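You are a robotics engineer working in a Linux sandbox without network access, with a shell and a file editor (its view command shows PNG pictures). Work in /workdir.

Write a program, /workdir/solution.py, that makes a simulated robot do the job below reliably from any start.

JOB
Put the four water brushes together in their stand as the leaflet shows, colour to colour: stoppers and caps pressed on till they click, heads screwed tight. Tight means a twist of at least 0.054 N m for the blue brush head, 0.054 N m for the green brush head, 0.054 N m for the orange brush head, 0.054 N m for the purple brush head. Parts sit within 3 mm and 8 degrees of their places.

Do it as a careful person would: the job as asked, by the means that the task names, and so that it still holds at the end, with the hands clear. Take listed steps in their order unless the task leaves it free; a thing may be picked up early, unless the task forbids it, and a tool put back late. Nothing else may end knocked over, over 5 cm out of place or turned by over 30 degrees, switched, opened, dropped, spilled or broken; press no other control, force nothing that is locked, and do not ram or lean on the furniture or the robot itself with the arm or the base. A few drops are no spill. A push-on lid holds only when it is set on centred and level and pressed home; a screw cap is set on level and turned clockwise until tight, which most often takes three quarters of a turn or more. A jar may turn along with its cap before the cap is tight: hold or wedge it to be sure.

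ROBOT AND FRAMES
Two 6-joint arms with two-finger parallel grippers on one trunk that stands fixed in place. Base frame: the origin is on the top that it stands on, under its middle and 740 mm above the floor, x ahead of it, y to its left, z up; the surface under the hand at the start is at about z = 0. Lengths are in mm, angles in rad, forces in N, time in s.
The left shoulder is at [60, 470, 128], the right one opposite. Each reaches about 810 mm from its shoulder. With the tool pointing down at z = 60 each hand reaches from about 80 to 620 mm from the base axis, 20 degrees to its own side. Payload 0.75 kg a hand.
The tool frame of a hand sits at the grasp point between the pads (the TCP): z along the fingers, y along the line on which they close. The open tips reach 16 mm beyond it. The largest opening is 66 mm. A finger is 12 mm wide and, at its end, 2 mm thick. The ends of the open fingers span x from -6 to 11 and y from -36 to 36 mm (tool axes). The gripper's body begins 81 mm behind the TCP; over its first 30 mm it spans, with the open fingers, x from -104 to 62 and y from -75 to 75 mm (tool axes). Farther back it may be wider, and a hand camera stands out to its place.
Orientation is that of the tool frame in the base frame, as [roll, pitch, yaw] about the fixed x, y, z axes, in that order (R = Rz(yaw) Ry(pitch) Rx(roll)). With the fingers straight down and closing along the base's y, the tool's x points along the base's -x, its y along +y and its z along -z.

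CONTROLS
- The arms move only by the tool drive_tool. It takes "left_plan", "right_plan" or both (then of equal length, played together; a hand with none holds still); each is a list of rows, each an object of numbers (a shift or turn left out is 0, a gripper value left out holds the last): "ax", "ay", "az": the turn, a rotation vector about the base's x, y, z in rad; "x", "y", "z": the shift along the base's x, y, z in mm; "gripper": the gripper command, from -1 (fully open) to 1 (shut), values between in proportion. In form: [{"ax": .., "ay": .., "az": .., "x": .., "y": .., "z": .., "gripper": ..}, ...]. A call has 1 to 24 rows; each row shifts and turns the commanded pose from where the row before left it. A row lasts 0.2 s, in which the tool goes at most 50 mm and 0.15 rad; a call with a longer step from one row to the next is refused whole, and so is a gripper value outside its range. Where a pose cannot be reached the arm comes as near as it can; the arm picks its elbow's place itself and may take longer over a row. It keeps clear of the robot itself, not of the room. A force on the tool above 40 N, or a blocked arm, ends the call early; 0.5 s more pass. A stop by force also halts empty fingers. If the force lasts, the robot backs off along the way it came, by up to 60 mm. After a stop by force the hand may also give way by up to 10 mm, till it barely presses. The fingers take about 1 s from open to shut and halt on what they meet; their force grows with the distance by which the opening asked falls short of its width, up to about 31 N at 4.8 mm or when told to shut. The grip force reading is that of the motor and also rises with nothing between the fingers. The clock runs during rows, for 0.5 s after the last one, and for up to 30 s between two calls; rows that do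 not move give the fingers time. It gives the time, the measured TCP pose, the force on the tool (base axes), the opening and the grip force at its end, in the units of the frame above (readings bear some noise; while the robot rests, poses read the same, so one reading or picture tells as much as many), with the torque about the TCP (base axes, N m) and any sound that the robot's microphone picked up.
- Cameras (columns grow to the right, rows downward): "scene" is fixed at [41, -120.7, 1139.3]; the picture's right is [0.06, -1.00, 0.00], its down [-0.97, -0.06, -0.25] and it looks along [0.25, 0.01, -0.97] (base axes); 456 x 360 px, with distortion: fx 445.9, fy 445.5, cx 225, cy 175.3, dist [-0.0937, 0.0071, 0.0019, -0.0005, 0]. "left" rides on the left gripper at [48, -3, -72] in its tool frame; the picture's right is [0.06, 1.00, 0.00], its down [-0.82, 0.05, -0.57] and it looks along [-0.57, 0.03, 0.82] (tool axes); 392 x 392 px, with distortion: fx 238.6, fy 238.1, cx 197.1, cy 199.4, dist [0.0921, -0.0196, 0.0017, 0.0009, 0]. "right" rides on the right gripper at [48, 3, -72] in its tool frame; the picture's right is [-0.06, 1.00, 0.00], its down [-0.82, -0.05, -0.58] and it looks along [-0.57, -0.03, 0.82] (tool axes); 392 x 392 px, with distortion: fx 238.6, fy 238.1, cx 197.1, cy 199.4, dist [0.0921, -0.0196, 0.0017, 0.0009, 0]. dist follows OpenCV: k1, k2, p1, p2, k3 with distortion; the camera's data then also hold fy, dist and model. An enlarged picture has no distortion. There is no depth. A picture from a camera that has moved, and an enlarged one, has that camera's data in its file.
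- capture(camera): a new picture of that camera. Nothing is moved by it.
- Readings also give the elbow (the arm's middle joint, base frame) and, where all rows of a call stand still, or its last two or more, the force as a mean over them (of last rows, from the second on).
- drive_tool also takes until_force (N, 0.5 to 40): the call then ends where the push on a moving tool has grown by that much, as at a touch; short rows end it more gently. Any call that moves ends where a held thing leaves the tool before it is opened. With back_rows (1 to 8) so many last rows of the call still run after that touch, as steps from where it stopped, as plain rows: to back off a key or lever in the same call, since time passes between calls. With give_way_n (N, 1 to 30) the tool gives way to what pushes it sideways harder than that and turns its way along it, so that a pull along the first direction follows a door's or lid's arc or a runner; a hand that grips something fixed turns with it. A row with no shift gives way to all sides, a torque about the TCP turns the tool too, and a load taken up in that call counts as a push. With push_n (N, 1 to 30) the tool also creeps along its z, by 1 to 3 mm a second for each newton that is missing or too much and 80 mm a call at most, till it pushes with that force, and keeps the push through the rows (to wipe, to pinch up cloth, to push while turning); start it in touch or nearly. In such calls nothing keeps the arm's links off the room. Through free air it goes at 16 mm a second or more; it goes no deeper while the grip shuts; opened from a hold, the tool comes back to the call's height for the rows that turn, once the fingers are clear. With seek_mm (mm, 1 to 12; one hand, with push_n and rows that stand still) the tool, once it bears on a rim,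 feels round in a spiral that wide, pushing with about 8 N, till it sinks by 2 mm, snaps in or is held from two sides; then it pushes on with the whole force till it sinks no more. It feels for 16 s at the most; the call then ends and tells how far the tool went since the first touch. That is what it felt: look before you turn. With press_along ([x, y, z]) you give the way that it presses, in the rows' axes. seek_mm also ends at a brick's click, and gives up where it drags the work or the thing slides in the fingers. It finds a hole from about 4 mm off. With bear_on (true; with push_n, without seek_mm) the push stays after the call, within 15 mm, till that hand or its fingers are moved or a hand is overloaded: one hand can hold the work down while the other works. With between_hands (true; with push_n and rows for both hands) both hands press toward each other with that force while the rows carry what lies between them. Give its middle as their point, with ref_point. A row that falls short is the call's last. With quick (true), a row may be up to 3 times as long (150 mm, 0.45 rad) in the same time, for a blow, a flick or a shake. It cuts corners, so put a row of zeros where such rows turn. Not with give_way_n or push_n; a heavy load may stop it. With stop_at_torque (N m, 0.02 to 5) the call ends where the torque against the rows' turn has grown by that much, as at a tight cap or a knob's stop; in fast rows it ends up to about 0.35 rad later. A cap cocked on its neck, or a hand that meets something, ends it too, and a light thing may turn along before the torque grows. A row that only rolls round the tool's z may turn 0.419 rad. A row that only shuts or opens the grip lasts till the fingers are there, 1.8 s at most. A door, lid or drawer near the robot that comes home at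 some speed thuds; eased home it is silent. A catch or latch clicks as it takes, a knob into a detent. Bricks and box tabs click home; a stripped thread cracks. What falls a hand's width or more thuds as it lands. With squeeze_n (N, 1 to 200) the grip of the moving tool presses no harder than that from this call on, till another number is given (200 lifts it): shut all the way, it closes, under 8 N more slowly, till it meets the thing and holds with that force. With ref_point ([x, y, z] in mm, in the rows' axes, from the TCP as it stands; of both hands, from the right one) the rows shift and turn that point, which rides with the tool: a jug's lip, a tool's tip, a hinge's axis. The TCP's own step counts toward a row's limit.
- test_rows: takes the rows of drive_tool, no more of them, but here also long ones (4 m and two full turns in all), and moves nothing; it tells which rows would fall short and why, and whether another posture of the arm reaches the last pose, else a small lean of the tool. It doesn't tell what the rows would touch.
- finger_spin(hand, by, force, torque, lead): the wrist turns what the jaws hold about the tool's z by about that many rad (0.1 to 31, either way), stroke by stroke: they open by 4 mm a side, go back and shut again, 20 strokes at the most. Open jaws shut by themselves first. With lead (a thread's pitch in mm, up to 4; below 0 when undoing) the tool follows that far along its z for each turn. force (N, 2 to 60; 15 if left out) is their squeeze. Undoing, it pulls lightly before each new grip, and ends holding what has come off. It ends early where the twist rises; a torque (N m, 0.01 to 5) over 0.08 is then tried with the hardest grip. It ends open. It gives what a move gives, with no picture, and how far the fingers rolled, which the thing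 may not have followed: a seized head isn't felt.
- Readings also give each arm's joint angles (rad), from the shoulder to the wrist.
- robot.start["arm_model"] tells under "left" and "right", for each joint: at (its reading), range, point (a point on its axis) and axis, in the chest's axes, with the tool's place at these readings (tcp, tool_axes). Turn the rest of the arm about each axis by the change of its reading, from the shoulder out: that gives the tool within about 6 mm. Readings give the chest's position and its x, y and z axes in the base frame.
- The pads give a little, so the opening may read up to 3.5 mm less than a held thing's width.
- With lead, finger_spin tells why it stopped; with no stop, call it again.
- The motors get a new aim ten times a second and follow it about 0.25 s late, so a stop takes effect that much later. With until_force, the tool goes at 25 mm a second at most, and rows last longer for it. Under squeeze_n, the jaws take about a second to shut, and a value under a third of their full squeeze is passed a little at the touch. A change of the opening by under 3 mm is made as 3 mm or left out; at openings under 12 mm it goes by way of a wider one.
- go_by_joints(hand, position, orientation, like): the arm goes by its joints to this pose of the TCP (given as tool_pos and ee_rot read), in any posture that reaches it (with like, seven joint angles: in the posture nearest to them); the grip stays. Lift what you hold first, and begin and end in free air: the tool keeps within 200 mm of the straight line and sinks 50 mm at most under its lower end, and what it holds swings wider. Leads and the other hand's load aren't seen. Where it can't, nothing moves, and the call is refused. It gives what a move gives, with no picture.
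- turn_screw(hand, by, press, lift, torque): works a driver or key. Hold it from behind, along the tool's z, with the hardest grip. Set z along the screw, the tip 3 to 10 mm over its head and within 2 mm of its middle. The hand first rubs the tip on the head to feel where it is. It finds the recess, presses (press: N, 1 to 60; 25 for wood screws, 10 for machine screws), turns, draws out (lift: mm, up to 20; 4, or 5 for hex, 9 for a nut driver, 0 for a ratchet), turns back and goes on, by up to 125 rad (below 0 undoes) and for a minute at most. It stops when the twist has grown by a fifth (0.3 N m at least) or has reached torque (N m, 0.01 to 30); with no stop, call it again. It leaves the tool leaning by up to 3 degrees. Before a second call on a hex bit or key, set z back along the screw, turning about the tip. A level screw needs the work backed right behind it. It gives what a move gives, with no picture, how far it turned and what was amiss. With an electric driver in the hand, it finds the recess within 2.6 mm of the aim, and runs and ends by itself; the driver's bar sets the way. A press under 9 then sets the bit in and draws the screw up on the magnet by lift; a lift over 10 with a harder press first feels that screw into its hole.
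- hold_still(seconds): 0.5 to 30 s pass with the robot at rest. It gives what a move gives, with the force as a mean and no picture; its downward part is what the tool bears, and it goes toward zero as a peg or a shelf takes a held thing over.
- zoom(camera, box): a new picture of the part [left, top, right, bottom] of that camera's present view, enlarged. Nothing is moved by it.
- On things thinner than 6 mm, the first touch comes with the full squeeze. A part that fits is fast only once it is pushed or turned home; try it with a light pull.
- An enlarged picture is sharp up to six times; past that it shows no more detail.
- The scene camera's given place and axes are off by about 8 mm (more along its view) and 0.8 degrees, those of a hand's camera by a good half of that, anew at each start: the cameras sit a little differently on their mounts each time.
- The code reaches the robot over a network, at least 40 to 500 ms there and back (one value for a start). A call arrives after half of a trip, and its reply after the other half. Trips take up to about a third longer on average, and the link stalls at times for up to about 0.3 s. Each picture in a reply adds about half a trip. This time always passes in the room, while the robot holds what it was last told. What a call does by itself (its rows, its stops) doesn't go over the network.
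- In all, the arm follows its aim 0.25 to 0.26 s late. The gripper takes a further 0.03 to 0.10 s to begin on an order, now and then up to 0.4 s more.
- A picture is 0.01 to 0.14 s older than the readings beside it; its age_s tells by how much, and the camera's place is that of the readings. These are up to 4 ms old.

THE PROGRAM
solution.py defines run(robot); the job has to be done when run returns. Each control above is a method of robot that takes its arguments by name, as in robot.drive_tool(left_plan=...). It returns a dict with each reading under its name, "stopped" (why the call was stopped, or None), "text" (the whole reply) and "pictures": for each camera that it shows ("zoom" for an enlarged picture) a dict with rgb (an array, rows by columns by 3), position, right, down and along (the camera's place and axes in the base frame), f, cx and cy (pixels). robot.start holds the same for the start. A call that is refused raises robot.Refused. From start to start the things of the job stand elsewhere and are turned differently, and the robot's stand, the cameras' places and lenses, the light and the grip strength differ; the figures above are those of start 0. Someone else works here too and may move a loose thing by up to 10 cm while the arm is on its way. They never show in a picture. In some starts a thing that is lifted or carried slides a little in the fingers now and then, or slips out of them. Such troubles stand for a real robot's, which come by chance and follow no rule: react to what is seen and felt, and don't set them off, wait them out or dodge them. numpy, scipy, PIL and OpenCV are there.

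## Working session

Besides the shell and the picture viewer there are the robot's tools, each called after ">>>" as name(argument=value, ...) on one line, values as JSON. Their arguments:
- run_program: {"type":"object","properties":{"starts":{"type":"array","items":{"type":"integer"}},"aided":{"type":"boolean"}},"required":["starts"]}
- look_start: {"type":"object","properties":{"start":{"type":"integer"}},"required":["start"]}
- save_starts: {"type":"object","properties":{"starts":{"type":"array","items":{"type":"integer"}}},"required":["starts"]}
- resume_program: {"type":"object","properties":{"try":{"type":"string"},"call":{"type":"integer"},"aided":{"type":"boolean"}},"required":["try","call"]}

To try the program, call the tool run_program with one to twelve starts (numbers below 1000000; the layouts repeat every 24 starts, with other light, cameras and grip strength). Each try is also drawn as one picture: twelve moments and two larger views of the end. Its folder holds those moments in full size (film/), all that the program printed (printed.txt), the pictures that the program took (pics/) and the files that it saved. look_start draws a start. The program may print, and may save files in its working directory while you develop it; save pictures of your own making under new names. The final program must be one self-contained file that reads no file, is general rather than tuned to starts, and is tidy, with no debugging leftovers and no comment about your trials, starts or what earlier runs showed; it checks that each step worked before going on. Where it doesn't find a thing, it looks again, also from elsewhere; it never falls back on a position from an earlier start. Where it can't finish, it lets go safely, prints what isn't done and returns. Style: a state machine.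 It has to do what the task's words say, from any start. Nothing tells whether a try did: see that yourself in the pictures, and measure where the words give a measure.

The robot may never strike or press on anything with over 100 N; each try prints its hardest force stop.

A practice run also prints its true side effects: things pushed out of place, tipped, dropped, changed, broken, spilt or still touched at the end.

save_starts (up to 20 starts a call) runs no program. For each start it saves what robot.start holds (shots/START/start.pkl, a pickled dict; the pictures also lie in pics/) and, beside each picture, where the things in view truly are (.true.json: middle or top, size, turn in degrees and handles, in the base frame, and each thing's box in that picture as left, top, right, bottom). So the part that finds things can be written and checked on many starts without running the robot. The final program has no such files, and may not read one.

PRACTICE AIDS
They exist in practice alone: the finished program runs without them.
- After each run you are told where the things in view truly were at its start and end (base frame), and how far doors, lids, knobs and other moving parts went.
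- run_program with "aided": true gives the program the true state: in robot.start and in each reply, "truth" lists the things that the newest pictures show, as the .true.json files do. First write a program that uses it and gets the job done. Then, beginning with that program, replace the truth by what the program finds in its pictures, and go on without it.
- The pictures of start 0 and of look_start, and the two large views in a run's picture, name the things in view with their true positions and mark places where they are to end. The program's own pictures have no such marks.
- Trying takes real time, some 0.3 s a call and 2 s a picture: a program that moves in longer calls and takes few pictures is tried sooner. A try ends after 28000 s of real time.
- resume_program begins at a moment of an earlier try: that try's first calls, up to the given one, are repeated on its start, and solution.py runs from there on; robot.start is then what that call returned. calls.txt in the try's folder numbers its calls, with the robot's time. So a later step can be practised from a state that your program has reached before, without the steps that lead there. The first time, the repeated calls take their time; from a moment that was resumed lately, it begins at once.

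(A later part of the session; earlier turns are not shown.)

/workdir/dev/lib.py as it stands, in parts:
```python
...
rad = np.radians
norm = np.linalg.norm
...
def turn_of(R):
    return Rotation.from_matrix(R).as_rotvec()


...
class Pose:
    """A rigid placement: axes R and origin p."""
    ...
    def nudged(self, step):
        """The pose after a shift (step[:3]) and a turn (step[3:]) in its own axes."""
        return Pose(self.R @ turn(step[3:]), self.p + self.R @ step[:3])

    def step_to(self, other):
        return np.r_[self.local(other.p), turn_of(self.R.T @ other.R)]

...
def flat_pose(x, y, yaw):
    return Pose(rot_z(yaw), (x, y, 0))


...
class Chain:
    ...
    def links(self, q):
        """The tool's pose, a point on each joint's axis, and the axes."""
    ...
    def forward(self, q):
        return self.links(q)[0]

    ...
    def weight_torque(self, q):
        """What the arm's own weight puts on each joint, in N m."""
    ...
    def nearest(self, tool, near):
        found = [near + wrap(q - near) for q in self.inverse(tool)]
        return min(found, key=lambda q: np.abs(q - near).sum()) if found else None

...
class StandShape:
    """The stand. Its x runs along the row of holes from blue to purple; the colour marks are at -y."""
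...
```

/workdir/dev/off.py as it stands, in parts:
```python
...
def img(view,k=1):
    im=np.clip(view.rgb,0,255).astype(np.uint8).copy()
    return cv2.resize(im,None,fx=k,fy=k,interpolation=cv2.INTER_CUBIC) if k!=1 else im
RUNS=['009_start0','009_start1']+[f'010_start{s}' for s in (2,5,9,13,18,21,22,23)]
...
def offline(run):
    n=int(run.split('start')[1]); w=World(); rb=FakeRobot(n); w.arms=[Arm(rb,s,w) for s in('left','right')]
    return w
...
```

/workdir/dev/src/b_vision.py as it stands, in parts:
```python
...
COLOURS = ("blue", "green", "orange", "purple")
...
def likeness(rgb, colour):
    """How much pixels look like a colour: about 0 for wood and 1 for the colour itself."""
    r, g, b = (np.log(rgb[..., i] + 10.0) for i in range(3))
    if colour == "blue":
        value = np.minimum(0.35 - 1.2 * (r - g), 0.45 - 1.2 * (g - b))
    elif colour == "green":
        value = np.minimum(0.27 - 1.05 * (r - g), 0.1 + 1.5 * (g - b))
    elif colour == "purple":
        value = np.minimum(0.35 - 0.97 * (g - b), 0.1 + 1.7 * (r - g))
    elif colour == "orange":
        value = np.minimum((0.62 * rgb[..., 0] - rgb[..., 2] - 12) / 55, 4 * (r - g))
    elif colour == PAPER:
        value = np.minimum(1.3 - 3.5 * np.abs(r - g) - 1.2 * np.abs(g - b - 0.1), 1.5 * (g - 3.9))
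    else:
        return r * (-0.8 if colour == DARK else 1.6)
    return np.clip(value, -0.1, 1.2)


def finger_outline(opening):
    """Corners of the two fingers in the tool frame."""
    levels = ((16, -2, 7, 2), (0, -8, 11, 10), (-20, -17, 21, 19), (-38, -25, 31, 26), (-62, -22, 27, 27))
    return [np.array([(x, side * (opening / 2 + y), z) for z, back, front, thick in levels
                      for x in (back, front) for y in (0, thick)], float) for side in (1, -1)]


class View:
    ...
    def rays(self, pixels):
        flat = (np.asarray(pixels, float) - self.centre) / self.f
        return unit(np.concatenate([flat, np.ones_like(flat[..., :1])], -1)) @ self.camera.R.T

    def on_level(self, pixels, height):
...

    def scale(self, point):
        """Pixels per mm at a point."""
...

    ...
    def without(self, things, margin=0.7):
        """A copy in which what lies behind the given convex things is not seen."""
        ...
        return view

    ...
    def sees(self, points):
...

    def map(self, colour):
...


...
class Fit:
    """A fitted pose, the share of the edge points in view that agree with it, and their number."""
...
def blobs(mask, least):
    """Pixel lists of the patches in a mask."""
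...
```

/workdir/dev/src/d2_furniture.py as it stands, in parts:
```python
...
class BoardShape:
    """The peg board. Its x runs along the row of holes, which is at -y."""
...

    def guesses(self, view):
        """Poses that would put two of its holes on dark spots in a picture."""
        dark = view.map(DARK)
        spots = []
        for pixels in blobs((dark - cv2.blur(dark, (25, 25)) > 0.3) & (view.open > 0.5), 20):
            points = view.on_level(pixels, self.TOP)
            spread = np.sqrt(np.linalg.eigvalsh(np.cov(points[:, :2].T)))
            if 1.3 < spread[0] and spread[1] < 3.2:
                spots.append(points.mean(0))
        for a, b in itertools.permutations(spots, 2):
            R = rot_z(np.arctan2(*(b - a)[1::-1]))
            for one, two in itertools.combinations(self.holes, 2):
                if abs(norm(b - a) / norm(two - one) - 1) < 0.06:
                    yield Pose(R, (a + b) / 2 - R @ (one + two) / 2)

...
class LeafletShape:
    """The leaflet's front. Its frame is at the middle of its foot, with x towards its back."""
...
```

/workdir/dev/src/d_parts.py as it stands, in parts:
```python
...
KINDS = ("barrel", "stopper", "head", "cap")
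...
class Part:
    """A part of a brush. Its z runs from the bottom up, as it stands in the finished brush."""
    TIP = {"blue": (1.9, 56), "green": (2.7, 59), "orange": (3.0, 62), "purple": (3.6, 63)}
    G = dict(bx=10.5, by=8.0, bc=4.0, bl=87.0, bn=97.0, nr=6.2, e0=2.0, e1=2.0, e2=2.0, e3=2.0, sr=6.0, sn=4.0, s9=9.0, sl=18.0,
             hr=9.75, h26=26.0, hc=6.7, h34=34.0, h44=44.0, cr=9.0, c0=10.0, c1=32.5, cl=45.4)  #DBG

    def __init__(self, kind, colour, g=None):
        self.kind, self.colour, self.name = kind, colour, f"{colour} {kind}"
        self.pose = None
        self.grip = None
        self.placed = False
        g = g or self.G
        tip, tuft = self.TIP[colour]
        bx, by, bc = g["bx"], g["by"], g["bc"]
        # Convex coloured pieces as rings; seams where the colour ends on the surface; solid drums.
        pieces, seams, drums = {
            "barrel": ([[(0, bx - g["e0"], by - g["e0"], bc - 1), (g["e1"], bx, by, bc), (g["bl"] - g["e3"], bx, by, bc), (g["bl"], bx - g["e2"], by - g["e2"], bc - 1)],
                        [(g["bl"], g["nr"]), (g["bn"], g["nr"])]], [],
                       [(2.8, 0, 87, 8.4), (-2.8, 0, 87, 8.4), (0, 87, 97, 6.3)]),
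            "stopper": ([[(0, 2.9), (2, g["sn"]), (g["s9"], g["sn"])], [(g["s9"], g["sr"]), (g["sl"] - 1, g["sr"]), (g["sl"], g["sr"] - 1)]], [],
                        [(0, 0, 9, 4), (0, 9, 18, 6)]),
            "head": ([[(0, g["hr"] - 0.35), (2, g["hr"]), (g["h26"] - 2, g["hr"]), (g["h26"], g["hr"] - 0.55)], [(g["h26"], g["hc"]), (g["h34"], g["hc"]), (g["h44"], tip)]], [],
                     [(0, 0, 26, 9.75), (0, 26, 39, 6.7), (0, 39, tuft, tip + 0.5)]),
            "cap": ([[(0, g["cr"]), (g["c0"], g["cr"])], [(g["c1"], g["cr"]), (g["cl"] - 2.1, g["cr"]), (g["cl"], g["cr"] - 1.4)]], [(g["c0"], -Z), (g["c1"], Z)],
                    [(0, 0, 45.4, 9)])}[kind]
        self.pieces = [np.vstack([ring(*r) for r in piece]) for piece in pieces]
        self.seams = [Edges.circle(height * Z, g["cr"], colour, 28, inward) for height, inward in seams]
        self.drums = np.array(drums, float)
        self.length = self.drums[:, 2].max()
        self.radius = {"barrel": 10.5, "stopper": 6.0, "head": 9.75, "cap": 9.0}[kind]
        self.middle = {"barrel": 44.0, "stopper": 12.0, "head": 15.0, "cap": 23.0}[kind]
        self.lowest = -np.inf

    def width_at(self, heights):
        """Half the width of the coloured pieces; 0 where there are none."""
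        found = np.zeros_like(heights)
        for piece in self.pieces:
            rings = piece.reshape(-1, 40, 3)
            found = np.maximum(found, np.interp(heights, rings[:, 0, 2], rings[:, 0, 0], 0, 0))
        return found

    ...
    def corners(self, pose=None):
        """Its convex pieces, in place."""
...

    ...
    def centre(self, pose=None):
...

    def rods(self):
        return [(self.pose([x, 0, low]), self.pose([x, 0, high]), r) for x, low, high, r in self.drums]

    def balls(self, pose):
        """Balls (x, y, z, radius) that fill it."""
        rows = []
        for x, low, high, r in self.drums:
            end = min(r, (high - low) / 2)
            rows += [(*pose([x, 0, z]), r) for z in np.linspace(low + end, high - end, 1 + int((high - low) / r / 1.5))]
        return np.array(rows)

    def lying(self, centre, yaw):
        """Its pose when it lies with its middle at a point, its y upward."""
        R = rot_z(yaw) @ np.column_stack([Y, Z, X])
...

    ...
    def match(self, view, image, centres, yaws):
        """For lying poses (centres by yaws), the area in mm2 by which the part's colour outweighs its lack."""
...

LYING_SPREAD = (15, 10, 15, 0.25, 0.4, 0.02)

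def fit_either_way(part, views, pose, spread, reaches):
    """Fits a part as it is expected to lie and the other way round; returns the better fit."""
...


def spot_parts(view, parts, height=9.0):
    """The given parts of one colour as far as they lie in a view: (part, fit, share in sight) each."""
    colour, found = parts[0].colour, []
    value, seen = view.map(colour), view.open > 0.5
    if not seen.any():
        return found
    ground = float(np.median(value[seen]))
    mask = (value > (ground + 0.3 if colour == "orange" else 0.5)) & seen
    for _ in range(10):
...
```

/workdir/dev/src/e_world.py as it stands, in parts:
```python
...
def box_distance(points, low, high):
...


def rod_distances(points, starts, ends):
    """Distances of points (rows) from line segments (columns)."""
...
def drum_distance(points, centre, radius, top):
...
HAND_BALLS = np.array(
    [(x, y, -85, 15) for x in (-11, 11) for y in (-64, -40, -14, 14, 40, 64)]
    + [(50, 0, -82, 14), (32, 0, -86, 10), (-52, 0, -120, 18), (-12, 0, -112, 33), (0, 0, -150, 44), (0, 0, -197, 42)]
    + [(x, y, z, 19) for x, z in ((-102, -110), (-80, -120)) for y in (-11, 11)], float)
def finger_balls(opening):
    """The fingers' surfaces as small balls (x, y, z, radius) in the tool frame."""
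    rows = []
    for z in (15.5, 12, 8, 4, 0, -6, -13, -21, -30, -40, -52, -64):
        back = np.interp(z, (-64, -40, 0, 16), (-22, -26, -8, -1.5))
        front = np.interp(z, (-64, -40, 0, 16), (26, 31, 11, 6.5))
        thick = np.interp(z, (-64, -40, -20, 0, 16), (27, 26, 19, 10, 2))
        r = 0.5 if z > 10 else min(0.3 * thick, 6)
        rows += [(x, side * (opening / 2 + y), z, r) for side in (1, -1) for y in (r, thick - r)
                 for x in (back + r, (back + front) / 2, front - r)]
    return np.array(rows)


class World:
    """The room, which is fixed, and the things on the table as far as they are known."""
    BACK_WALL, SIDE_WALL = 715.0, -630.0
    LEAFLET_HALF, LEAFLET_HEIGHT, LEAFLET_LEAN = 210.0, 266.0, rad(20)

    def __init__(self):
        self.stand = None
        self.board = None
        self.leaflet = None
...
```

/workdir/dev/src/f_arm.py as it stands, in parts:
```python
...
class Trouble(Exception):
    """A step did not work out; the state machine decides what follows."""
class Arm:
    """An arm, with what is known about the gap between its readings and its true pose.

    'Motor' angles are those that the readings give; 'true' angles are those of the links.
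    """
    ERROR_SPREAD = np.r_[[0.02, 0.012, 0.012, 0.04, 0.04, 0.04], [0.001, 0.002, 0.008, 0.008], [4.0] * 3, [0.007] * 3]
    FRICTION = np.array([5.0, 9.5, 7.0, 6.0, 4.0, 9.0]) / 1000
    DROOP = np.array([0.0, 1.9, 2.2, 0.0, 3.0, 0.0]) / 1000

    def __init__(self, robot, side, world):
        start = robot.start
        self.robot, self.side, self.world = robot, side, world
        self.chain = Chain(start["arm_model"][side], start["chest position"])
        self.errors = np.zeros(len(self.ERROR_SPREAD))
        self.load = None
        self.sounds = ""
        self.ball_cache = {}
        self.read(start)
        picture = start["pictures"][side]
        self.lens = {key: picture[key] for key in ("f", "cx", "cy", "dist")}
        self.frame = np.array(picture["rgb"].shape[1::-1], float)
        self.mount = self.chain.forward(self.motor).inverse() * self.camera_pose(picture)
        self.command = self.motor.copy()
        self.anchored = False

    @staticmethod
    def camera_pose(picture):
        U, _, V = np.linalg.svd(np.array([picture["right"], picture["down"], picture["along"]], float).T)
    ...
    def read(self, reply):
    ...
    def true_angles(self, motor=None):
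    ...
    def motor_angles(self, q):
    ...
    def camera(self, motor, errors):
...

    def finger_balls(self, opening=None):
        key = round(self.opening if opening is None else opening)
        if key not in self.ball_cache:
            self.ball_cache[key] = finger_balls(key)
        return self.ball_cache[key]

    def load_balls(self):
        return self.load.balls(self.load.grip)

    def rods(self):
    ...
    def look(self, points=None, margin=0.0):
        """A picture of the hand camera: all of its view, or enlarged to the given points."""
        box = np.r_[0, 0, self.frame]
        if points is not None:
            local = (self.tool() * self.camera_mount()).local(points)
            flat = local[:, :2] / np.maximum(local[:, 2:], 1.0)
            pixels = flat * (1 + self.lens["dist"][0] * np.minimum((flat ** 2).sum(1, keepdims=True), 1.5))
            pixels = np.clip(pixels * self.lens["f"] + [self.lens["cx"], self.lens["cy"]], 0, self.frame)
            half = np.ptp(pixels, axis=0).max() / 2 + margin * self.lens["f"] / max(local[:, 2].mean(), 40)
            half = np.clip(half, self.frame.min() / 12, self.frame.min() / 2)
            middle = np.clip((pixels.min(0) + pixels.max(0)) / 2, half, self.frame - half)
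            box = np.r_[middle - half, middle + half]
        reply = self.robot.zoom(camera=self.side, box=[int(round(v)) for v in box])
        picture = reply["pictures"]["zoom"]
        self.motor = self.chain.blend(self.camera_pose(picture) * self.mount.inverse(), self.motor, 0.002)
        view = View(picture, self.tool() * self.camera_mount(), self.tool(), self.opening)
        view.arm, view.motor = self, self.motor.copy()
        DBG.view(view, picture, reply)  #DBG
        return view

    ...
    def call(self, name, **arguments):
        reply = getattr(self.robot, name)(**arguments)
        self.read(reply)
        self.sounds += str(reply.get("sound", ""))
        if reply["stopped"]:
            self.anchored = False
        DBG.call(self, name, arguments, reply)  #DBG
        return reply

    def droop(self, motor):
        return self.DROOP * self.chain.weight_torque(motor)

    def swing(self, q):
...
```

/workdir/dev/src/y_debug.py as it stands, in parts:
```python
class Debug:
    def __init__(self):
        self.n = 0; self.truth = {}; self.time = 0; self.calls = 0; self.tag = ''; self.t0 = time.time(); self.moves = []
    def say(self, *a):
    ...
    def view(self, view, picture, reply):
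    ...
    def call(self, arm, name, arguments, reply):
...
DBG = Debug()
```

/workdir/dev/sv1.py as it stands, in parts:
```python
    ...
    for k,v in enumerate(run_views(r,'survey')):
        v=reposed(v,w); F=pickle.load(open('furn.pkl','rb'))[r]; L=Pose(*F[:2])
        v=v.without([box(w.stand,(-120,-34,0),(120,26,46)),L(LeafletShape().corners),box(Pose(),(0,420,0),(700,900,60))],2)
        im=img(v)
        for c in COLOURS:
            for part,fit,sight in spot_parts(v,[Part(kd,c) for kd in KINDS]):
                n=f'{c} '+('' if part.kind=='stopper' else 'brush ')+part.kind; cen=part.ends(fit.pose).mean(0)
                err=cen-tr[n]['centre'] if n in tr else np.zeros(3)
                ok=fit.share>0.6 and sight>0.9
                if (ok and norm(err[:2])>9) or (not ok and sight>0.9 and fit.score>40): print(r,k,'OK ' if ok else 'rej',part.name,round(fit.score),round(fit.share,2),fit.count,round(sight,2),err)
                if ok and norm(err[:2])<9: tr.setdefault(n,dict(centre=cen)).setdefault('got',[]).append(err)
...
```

View /workdir/my/m.png

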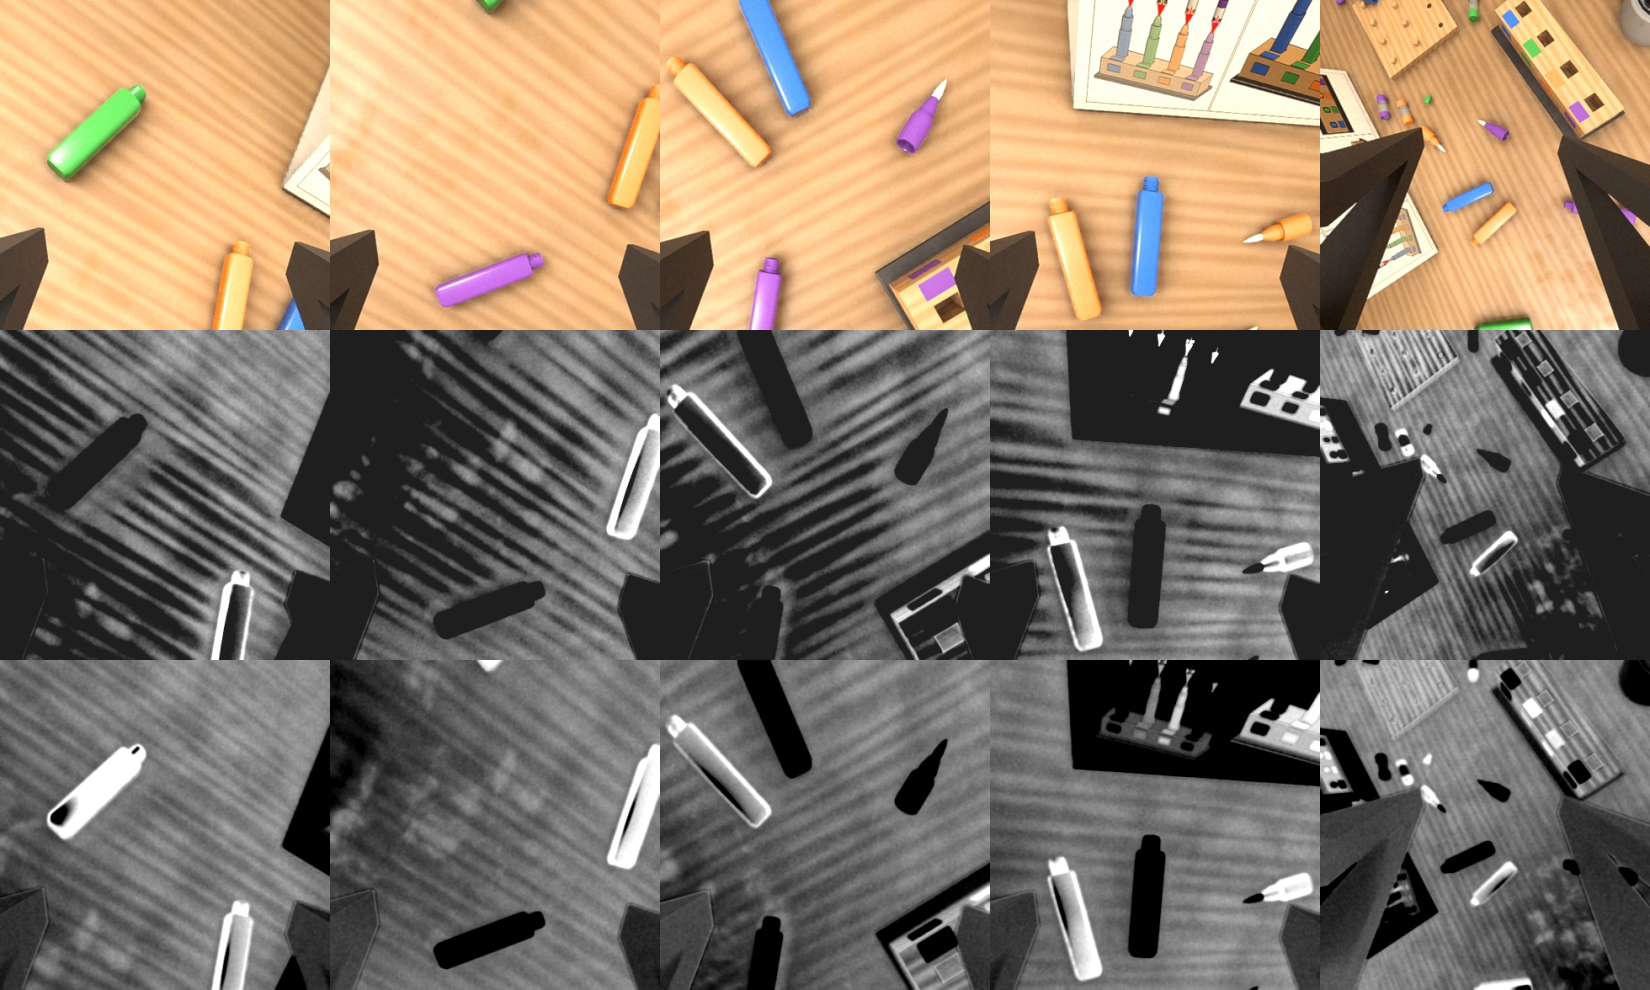

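```bash
cd /workdir/dev; python3 - <<'EOF'
from off import *
np.set_printoptions(precision=2,suppress=True,linewidth=200)
rows=[]
for ri,r in enumerate(RUNS):
    w=offline(r)
    for side,before,cmd,mot,f in pickle.load(open(f'/workdir/runs/{r}/cal.pkl','rb'))['moves']:
        a=w.arms[side=='right']; rows.append((ri*2+(side=='right'),(mot-cmd)*1000,np.tanh((cmd-before)/0.03),a.chain.weight_torque(mot)))
I=np.array([r[0] for r in rows]); D,S,W=(np.array([r[k] for r in rows]) for k in(1,2,3))
for j in range(6):
    A=np.c_[W[:,j],S[:,j],S[:,j]*np.abs(W[:,j]),np.ones(len(D))]; c=np.linalg.lstsq(A,D[:,j],rcond=None)[0]; res=D[:,j]-A@c
    print(j,c,'res',res.std().round(2),'W range',W[:,j].min().round(1),W[:,j].max().round(1))
    if j<5:
        per=np.array([np.linalg.lstsq(A[I==i][:,:2],D[I==i,j],rcond=None)[0] for i in range(20)]); print('   ',per[:,0]); print('   ',per[:,1])
EOF
```

```text
0 [ 0.   -4.55  0.    0.03] res 2.06 W range 0.0 0.0
    [0. 0. 0. 0. 0. 0. 0. 0. 0. 0. 0. 0. 0. 0. 0. 0. 0. 0. 0. 0.]
    [-4.46 -5.01 -5.77 -2.72 -5.39 -4.65 -3.7  -4.33 -5.72 -4.35 -5.89 -5.5  -4.72 -3.57 -4.41 -4.67 -4.28 -4.83 -3.3  -3.68]
1 [ 2.28 -2.58 -1.22  1.63] res 3.0 W range 0.3 9.5
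    [2.55 2.55 2.59 2.23 2.41 2.68 2.6  2.65 2.42 2.51 2.29 2.44 2.6  2.33 2.53 2.46 2.54 2.39 2.27 2.35]
    [ -9.87  -9.95  -8.08  -8.47 -11.22  -8.69 -10.43  -7.8   -7.13  -9.16 -10.65 -10.29 -10.75 -11.08  -9.86  -8.85 -11.49  -7.53  -8.45  -7.72]
2 [  5.93  26.71  -8.99 -14.36] res 4.35 W range 3.5 4.1
    [2.25 2.25 2.34 2.02 2.41 1.99 2.29 2.26 2.71 2.09 2.26 2.29 2.49 2.3  2.06 2.16 2.35 2.64 2.05 2.19]
    [ -8.01  -8.09  -6.7   -6.14  -9.05  -8.18  -7.42  -8.01  -5.61  -6.05  -8.58  -7.09  -9.02  -9.03  -7.96  -7.19 -10.08  -5.87  -7.94  -7.4 ]
3 [ 9.44 -1.93 -1.03 -0.32] res 3.42 W range -0.4 0.5
    [ 9.43 11.62  9.02 14.37 10.07 11.14 10.65 12.46 11.38 11.66  4.66  8.29 11.07 11.2   6.26  7.12  9.92  6.62  7.3   4.52]
    [-3.15 -0.9  -1.16 -0.53 -1.83 -2.92 -1.62 -1.21 -2.11 -2.33 -1.36 -2.19 -2.91 -1.91 -2.3  -2.79 -2.7  -2.99 -5.04 -0.9 ]
4 [ 9.48 -1.42 -1.94 -0.14] res 3.05 W range -0.3 0.5
    [ 2.79  6.76  9.38  8.28  6.46  5.56  7.81 11.35  6.97 15.12  7.54  7.11 10.52  6.34 11.11 14.39 15.65  5.02 13.13 12.87]
    [-2.83 -1.71 -1.37 -1.19 -1.49 -1.1  -3.37 -3.22 -1.96 -1.9  -1.3  -1.73 -0.53 -1.98 -2.3  -1.86 -1.68 -0.64 -2.09 -1.29]
5 [-0.   -5.65 -0.   -0.73] res 4.27 W range -0.0 0.0
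```

```bash
cd /workdir; python3 - <<'EOF'
p='dev/src/b_vision.py'; s=open(p).read()
s=s.replace("np.minimum((0.62 * rgb[..., 0] - rgb[..., 2] - 12) / 55, 4 * (r - g))","np.minimum((0.25 * rgb[..., 0] + 0.5 * rgb[..., 1] - rgb[..., 2] - 15) / 45, 5 * (r - g))")
open(p,'w').write(s)

p='dev/src/d_parts.py'; s=open(p).read()
a=s.index('def spot_parts')
s=s[:a]+'''def colour_image(view, colour):
    """How much a colour stands out in a view, with enclosed gleams filled in."""
    value = view.map(colour)
    if colour == "orange":
        side = int(np.clip(34 * view.scale(view.on_level(view.size / 2, 9)), 15, 200))
        value = value - np.maximum(cv2.morphologyEx(value, cv2.MORPH_OPEN, np.ones((side, side))), 0) + 0.1
    mask = ((value > 0.5) * view.open).astype(np.uint8)
    outlines = cv2.findContours(mask, cv2.RETR_EXTERNAL, cv2.CHAIN_APPROX_SIMPLE)[0]
    filled = cv2.drawContours(mask.copy(), outlines, -1, 1, -1)
    return np.where(filled > mask, 0.9, value).astype(np.float32)


def spot_parts(view, parts, level_at):
    """Explains the patches of one colour in a view by the given parts.

    Returns (part, fit, share in sight) for each patch; level_at tells what a point lies on.
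    """
    found, value = [], colour_image(view, parts[0].colour)
    for _ in range(10):
        mask = cv2.morphologyEx(((value > 0.5) * view.open).astype(np.uint8), cv2.MORPH_OPEN, np.ones((3, 3)))
        pixels = max(blobs(mask, 12), key=len, default=None)
        if pixels is None:
            break
        columns, rows = pixels.astype(int).T
        height = level_at(view.on_level(pixels.mean(0), 16)) + 8
        points = view.on_level(pixels, height)
        if view.rays(pixels.mean(0))[2] > -0.35 or len(pixels) < 20 * view.scale(points.mean(0)) ** 2:
            value[rows, columns] = 0
            continue
        image = (np.clip(value / min(np.percentile(value[rows, columns], 60), 1.0), 0, 1) - 0.42) * view.open
        cells = np.unique(np.round(points / [2.5, 2.5, height]), axis=0) * [2.5, 2.5, height]
        cells = cells[::1 + len(cells) // 250]
        options = []
        for part in parts:
            yaws = rad(np.arange(0, 360, {"barrel": 7.5, "stopper": 20}.get(part.kind, 12)))
            shift = 16 * np.column_stack([np.cos(yaws), np.sin(yaws), 0 * yaws]) * (part.kind == "cap")
            scores = np.hstack([part.match(view, image, cells - s, yaws[k:k + 1]) for k, s in enumerate(shift)])
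            i, k = np.unravel_index(np.argmax(scores), scores.shape)
            options.append((scores[i, k], part, part.lying(cells[i] - shift[k], yaws[k])))
        _, part, pose = max(options, key=lambda option: option[0])
        fit = fit_either_way(part, [view], pose, LYING_SPREAD, (4, 3, 2, 1.5, 1))
        if fit.share < 0.5:
            fit = Fit(pose)
        found.append((part, fit, float(view.sees(np.vstack(part.corners(fit.pose))[None]).mean())))
        rest = view.without(part.corners(fit.pose), 2.5).open > 0.5
        if rest[rows, columns].mean() > 0.8 or fit.share == 0:
            rest[rows, columns] = False
        value = value * rest
    return found
'''
s=s.replace("LYING_SPREAD = (15, 10, 15, 0.25, 0.4, 0.02)","LYING_SPREAD = (10, 3, 10, 0.2, 0.4, 0.02)")
s=s.replace('''    def rods(self):
        return [(self.pose([x, 0, low]), self.pose([x, 0, high]), r) for x, low, high, r in self.drums]
''','''    def distance(self, points):
        """How far points are from it."""
        x, y, z = (column[:, None] for column in self.pose.local(points).T)
        middle, low, high, radius = self.drums.T
        out, along = np.hypot(x - middle, y) - radius, np.maximum(low - z, z - high)
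        return (np.hypot(np.maximum(out, 0), np.maximum(along, 0)) + np.minimum(np.maximum(out, along), 0)).min(1)

    def underside(self):
        return float(np.vstack(self.corners())[:, 2].min())
''')
s=s.replace("bx=10.5, by=8.0, bc=4.0, bl=87.0, bn=97.0","bx=10.0, by=7.5, bc=3.5, bl=86.0, bn=96.0")
open(p,'w').write(s)

p='dev/src/d2_furniture.py'; s=open(p).read()
s=s.replace('''    def guesses(self, view):''','''    def distance(self, points):
        """How far points, in its own frame, are from it."""
        pegs = norm(points[:, None, :2] - self.pegs[:, :2], axis=2).min(1) - 6
        above = points[:, 2] - 21.5
        pegs = np.hypot(np.maximum(pegs, 0), np.maximum(above, 0)) + np.minimum(np.maximum(pegs, above), 0)
        return np.minimum(pegs, box_distance(points, (-95, -80, -20), (95, 80, self.TOP)))

    def guesses(self, view):''')
open(p,'w').write(s)

p='dev/src/e_world.py'; s=open(p).read()
a=s.index('class World:')
s=s[:a]+'''def box_corners(low, high):
    return np.array(list(itertools.product(*zip(low, high))), float)


class World:
    """The room, which is fixed, and the things on the table as far as they are known."""
    BACK_WALL, SIDE_WALL = 715.0, -630.0
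    OTHER_WORK = ((230, 420, 0), (720, 1500, 40))

    def __init__(self):
        self.stand_shape, self.board_shape, self.leaflet_shape = StandShape(), BoardShape(), LeafletShape()
        self.stand = None
        self.board = None
        self.leaflet = None
        self.parts = {(kind, colour): Part(kind, colour) for kind in KINDS for colour in COLOURS}
        self.arms = []
        self.floor = 70.0

    def known(self):
        return [part for part in self.parts.values() if part.pose is not None]

    def loose(self):
        return [part for part in self.known() if not part.placed]

    def level_at(self, point):
        """The height of what a point of the table is covered with."""
        on_board = self.board is not None and (np.abs(self.board.local(point)[:2]) < (95, 80)).all()
        return BoardShape.TOP if on_board else 0.0

    def leaflet_distance(self, points):
        pose, half = (self.leaflet, LeafletShape.HALF + 8) if self.leaflet else (flat_pose(420, 0, 0), 340)
        x, y, z = pose.local(points).T
        front = z * np.sin(LeafletShape.LEAN) - x * np.cos(LeafletShape.LEAN)
        return np.maximum(np.maximum(front, z - LeafletShape.HEIGHT), np.abs(y) - half) - 3

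    def distance(self, points, arm, skip=()):
        """How far points are from the nearest thing other than the given arm and the skipped things."""
        x, y, z = points.T
        found = [self.BACK_WALL - x, y - self.SIDE_WALL, self.leaflet_distance(points),
                 drum_distance(points, np.zeros(3), 54, 62), box_distance(points, *self.OTHER_WORK),
                 box_distance(points, (500, 500, 0), (720, 1500, 270))]
        if "table" not in skip:
            found.append(z - self.floor)
        if self.stand and "stand" not in skip:
            local, g = self.stand.local(points), StandShape.G
            found.append(box_distance(local, (-g["bl"], g["b0"], -20), (g["bl"], g["b1"], StandShape.TOP)))
            found.append(box_distance(local, (-g["pl"], g["w0"] - 1, -20), (g["pl"], g["w1"] + 1, g["ph"])))
        if self.board and "board" not in skip:
            found.append(self.board_shape.distance(self.board.local(points)))
        rods = [((0, 0, 60), (0, 0, 130), 42), ((0, 0, 130), (-110, 0, 800), 36)]
        for other in self.arms:
            base = other.chain.shoulder
            found += [drum_distance(points, base, 106, 22), drum_distance(points, base, 66, 80)]
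            if other is not arm and "arms" not in skip:
                rods += other.rods()
        starts, ends, radii = (np.array(column, float) for column in zip(*rods))
        found.append((rod_distances(points, starts, ends) - radii).min(1))
        low, high = points.min(0) - 130, points.max(0) + 130
        found += [part.distance(points) for part in self.known()
                  if part not in skip and (part.pose.p > low).all() and (part.pose.p < high).all()]
        return np.min(found, 0)

    def clearance(self, arm, q, opening=None, skip=(), load=True):
        """The least gap between the arm at true joint angles q, with its load, and anything else."""
        tool, joints, _ = arm.chain.links(q)
        shoulder, elbow, wrist = joints[1:4]
        balls = np.vstack([arm.hand_balls(opening)] + ([arm.load.balls(arm.load.grip)] if load and arm.load else []))
        hand = tool(balls[:, :3])
        forearm = wrist + np.outer((0.17, 0.33, 0.55, 0.78, 1.0), elbow - wrist)
        gaps = self.distance(np.vstack([hand, forearm]), arm, skip) - np.r_[balls[:, 3], 42, 42, 32, 32, 44]
        own = rod_distances(hand, np.array([shoulder - 60 * Z, shoulder]), np.array([shoulder + 30 * Z, elbow]))
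        return float(min(gaps.min(), (own - [62, 36] - balls[:, 3:]).min()))

    def table_view(self, view):
        """The view without the things that bear colours but are no loose parts."""
        g = StandShape.G
        things = [self.stand(box_corners((-g["bl"], g["b0"], 6), (g["bl"], g["b1"], StandShape.TOP))),
                  box_corners(*self.OTHER_WORK), box_corners((-200, -900, 0), (800, self.SIDE_WALL, 300))]
        if self.leaflet:
            things.append(self.leaflet(self.leaflet_shape.corners))
        things += [corners for part in self.known() if part.placed for corners in part.corners()]
        return view.without(things, 2)

    def view_of(self, view, part, pose):
        """The view without what hides a part at a pose, or has its colour."""
        far = view.camera.local(part.centre(pose))[2]
        things = [finger for arm in self.arms if arm is not view.arm for finger in arm.fingers()]
        for other in self.parts.values():
            where = other.where()
            if other is not part and where is not None:
                if other.colour == part.colour or view.camera.local(other.centre(where))[2] < far - 8:
                    things += other.corners(where)
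        return view.without(things)
'''
s=s.replace('''        rows += [(x, side * (opening / 2 + y), z, r) for side in (1, -1) for y in (r, thick - r)''','''        margin = np.clip((4 - z) / 10, 0, 4)
        rows += [(x, side * (opening / 2 + y), z, r + margin) for side in (1, -1) for y in (r, thick - r)''')
s=s.replace('''    return np.array(rows)


def box_c''','''    return np.array(rows)


def box_c''')
open(p,'w').write(s)

p='dev/src/d_parts.py'; s=open(p).read()
s=s.replace('''        self.grip = None
''','''        self.grip = None
        self.holder = None
''',1)
s=s.replace('''    def width_at(self''','''    def where(self):
        """Its pose, whether it is held or not; None where that is not known."""
        return self.holder.tool() * self.grip if self.holder else self.pose

    def width_at(self''')
open(p,'w').write(s)

p='dev/src/f_arm.py'; s=open(p).read()
s=s.replace('''    FRICTION = np.array([5.0, 9.5, 7.0, 6.0, 4.0, 9.0]) / 1000
    DROOP = np.array([0.0, 1.9, 2.2, 0.0, 3.0, 0.0]) / 1000
''','''    GIVE = np.array([2.5, 2.5, 2.3, 9.5, 9.5, 20.0]) / 1000
    FRICTION = np.array([4.2, 2.4, 2.4, 1.8, 1.6, 4.0]) / 1000
    GEAR_FRICTION = 0.46
''')
s=s.replace('''        self.command = self.motor.copy()
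        self.anchored = False
''','''        self.command = self.motor - self.droop(self.motor)
        self.bias = np.zeros(6)
        self.swinging = False
''')
s=s.replace('''    def finger_balls(self, opening=None):
        key = round(self.opening if opening is None else opening)
        if key not in self.ball_cache:
            self.ball_cache[key] = finger_balls(key)
        return self.ball_cache[key]

    def load_balls(self):
        return self.load.balls(self.load.grip)
''','''    def hand_balls(self, opening=None):
        key = round(self.opening if opening is None else opening)
        if key not in self.ball_cache:
            self.ball_cache[key] = np.vstack([finger_balls(key), HAND_BALLS + [0, 0, 0, 4]])
        return self.ball_cache[key]

    def fingers(self):
        return [self.tool()(finger) for finger in finger_outline(self.opening)]
''')
s=s.replace('''        box = np.r_[0, 0, self.frame]
''','''        if self.swinging:
            self.call("hold_still", seconds=0.5)
        box = np.r_[0, 0, self.frame]
''')
s=s.replace('''        if reply["stopped"]:
            self.anchored = False
''','''        self.swinging = name == "go_by_joints"
''')
s=s.replace('''        return self.DROOP * self.chain.weight_torque(motor)
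''','''        return self.GIVE * self.chain.weight_torque(motor)

    def friction(self, motor):
        return self.FRICTION + self.GEAR_FRICTION * np.abs(self.droop(motor))

    def forget_command(self):
        """After the robot has moved its aim by itself, takes the aim to be that of an arm at rest."""
        self.command, self.bias = self.motor - self.droop(self.motor), np.zeros(6)
''')
s=s.replace('''            self.anchored = False
            raise Trouble(f"a move fell short ({reply['stopped']})")
        self.command, self.anchored = command, True
''','''            self.forget_command()
            raise Trouble(f"a move fell short ({reply['stopped']})")
        self.command, self.bias = command, np.zeros(6)

    def play(self, commands, **options):
        """Sends joint commands as rows; the last row rests."""
        poses = [self.chain.forward(q) for q in [self.command, *commands]]
        rows = [dict(zip(("x", "y", "z", "ax", "ay", "az"), np.r_[b.p - a.p, turn_of(b.R @ a.R.T)].tolist()))
                for a, b in zip(poses, poses[1:])]
        reply = self.call("drive_tool", **{self.side + "_plan": rows + [{"x": 0}]}, **options)
        self.command = commands[-1]
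        if reply["stopped"]:
            self.forget_command()
        return reply

    def glide(self, goal, pace=40.0, free=True, **options):
        """Moves the tool straight to a pose at pace mm/s; each joint's command leads by its friction."""
        start, q = self.tool(), self.true_angles()
        step = start.step_to(goal)
        count = int(np.clip(np.ceil(max(norm(step[:3]) / (0.2 * pace), norm(step[3:]) / 0.06)) + 1, 2, 22))
        path = [self.motor]
        for t in np.arange(1, count + 1) / count:
            q = self.chain.nearest(start.nudged(step * (1.5 * t - 0.5 * t ** 3)), q)
            if q is None:
                raise Trouble("a pose is out of reach")
            path.append(self.motor_angles(q))
        commands, way = [], np.zeros(6)
        for before, now in zip(path, path[1:]):
            moving = np.abs(now - before) > 0.0008 / count
            way = np.where(moving, np.sign(now - before), way)
            commands.append(now - self.droop(now) + self.bias + way * self.friction(now))
        reply = self.play(commands, **options)
        if free:
            if reply["stopped"]:
                raise Trouble(f"a move was stopped ({reply['stopped']})")
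            self.bias += 0.5 * np.clip(path[-1] - self.motor, -0.008, 0.008) * (way != 0)
        return reply

    def settle(self, goal, point, across, upward, tries=6):
        """Glides until a point of the tool is that near to its place, sideways and in height."""
        for k in range(tries + 1):
            miss = goal(point) - self.tool()(point)
            DBG.miss.append((k, miss))  #DBG
            if norm(miss[:2]) < across and abs(miss[2]) < upward and norm(self.tool().step_to(goal)[3:]) < 0.02:
                return True
            if k < tries:
                self.glide(goal)
        return False

    def set_opening(self, opening):
        if abs(opening - self.opening) > 1.5:
            self.call("drive_tool", **{self.side + "_plan": [{"gripper": float(np.clip(1 - opening / 33, -1, 1))}]})

    def shut(self, force):
        self.call("drive_tool", **{self.side + "_plan": [{"gripper": 1.0}, {"x": 0}, {"x": 0}]}, squeeze_n=force)
''')
open(p,'w').write(s)
p='dev/src/y_debug.py'; s=open(p).read()
s=s.replace("self.moves = []","self.moves = []; self.miss = []")
open(p,'w').write(s)
EOF
python3 dev/build.py lib; cd dev; python3 - <<'EOF'
s=open('sv1.py').read()
s=s.replace("for kd in KINDS]):","for kd in KINDS],w.level_at):").replace("L=Pose(*F[:2])","w.leaflet=Pose(*F[:2]); w.board=Pose(*F[2:])")
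a=s.index("        v=v.without(["); b=s.index("        im=img(v)")
s=s[:a]+"        v=w.table_view(v)\n"+s[b:]
s=s.replace("(not ok and sight>0.9 and fit.score>40)","False").replace("round(fit.score),","").replace("9)","12)").replace("sight>0.12","sight>0.9").replace("<9","<12")
open('sv1.py','w').write(s)
EOF
python3 sv1.py 009_start0 009_start1 010_start2 010_start5 010_start9 010_start13 010_start18 010_start21  010_start22 010_start23
```

```text
009_start0 time 4 missing [] z err 2.636520461378511
009_start1 time 3 missing [] z err 3.8808686220119584
010_start2 time 4 missing [] z err 4.12808603659678
010_start5 time 4 missing [] z err 3.1532838236979885
010_start9 time 5 missing ['green brush barrel'] z err 2.9892161117710088
010_start13 time 5 missing ['blue stopper'] z err 2.215699951463891
010_start18 time 4 missing ['green brush barrel'] z err 3.2447713015688118
010_start21 time 5 missing [] z err 5.375850442575518
010_start22 time 4 missing [] z err 3.752892141637725
010_start23 time 4 missing [] z err 2.786236677351565
```

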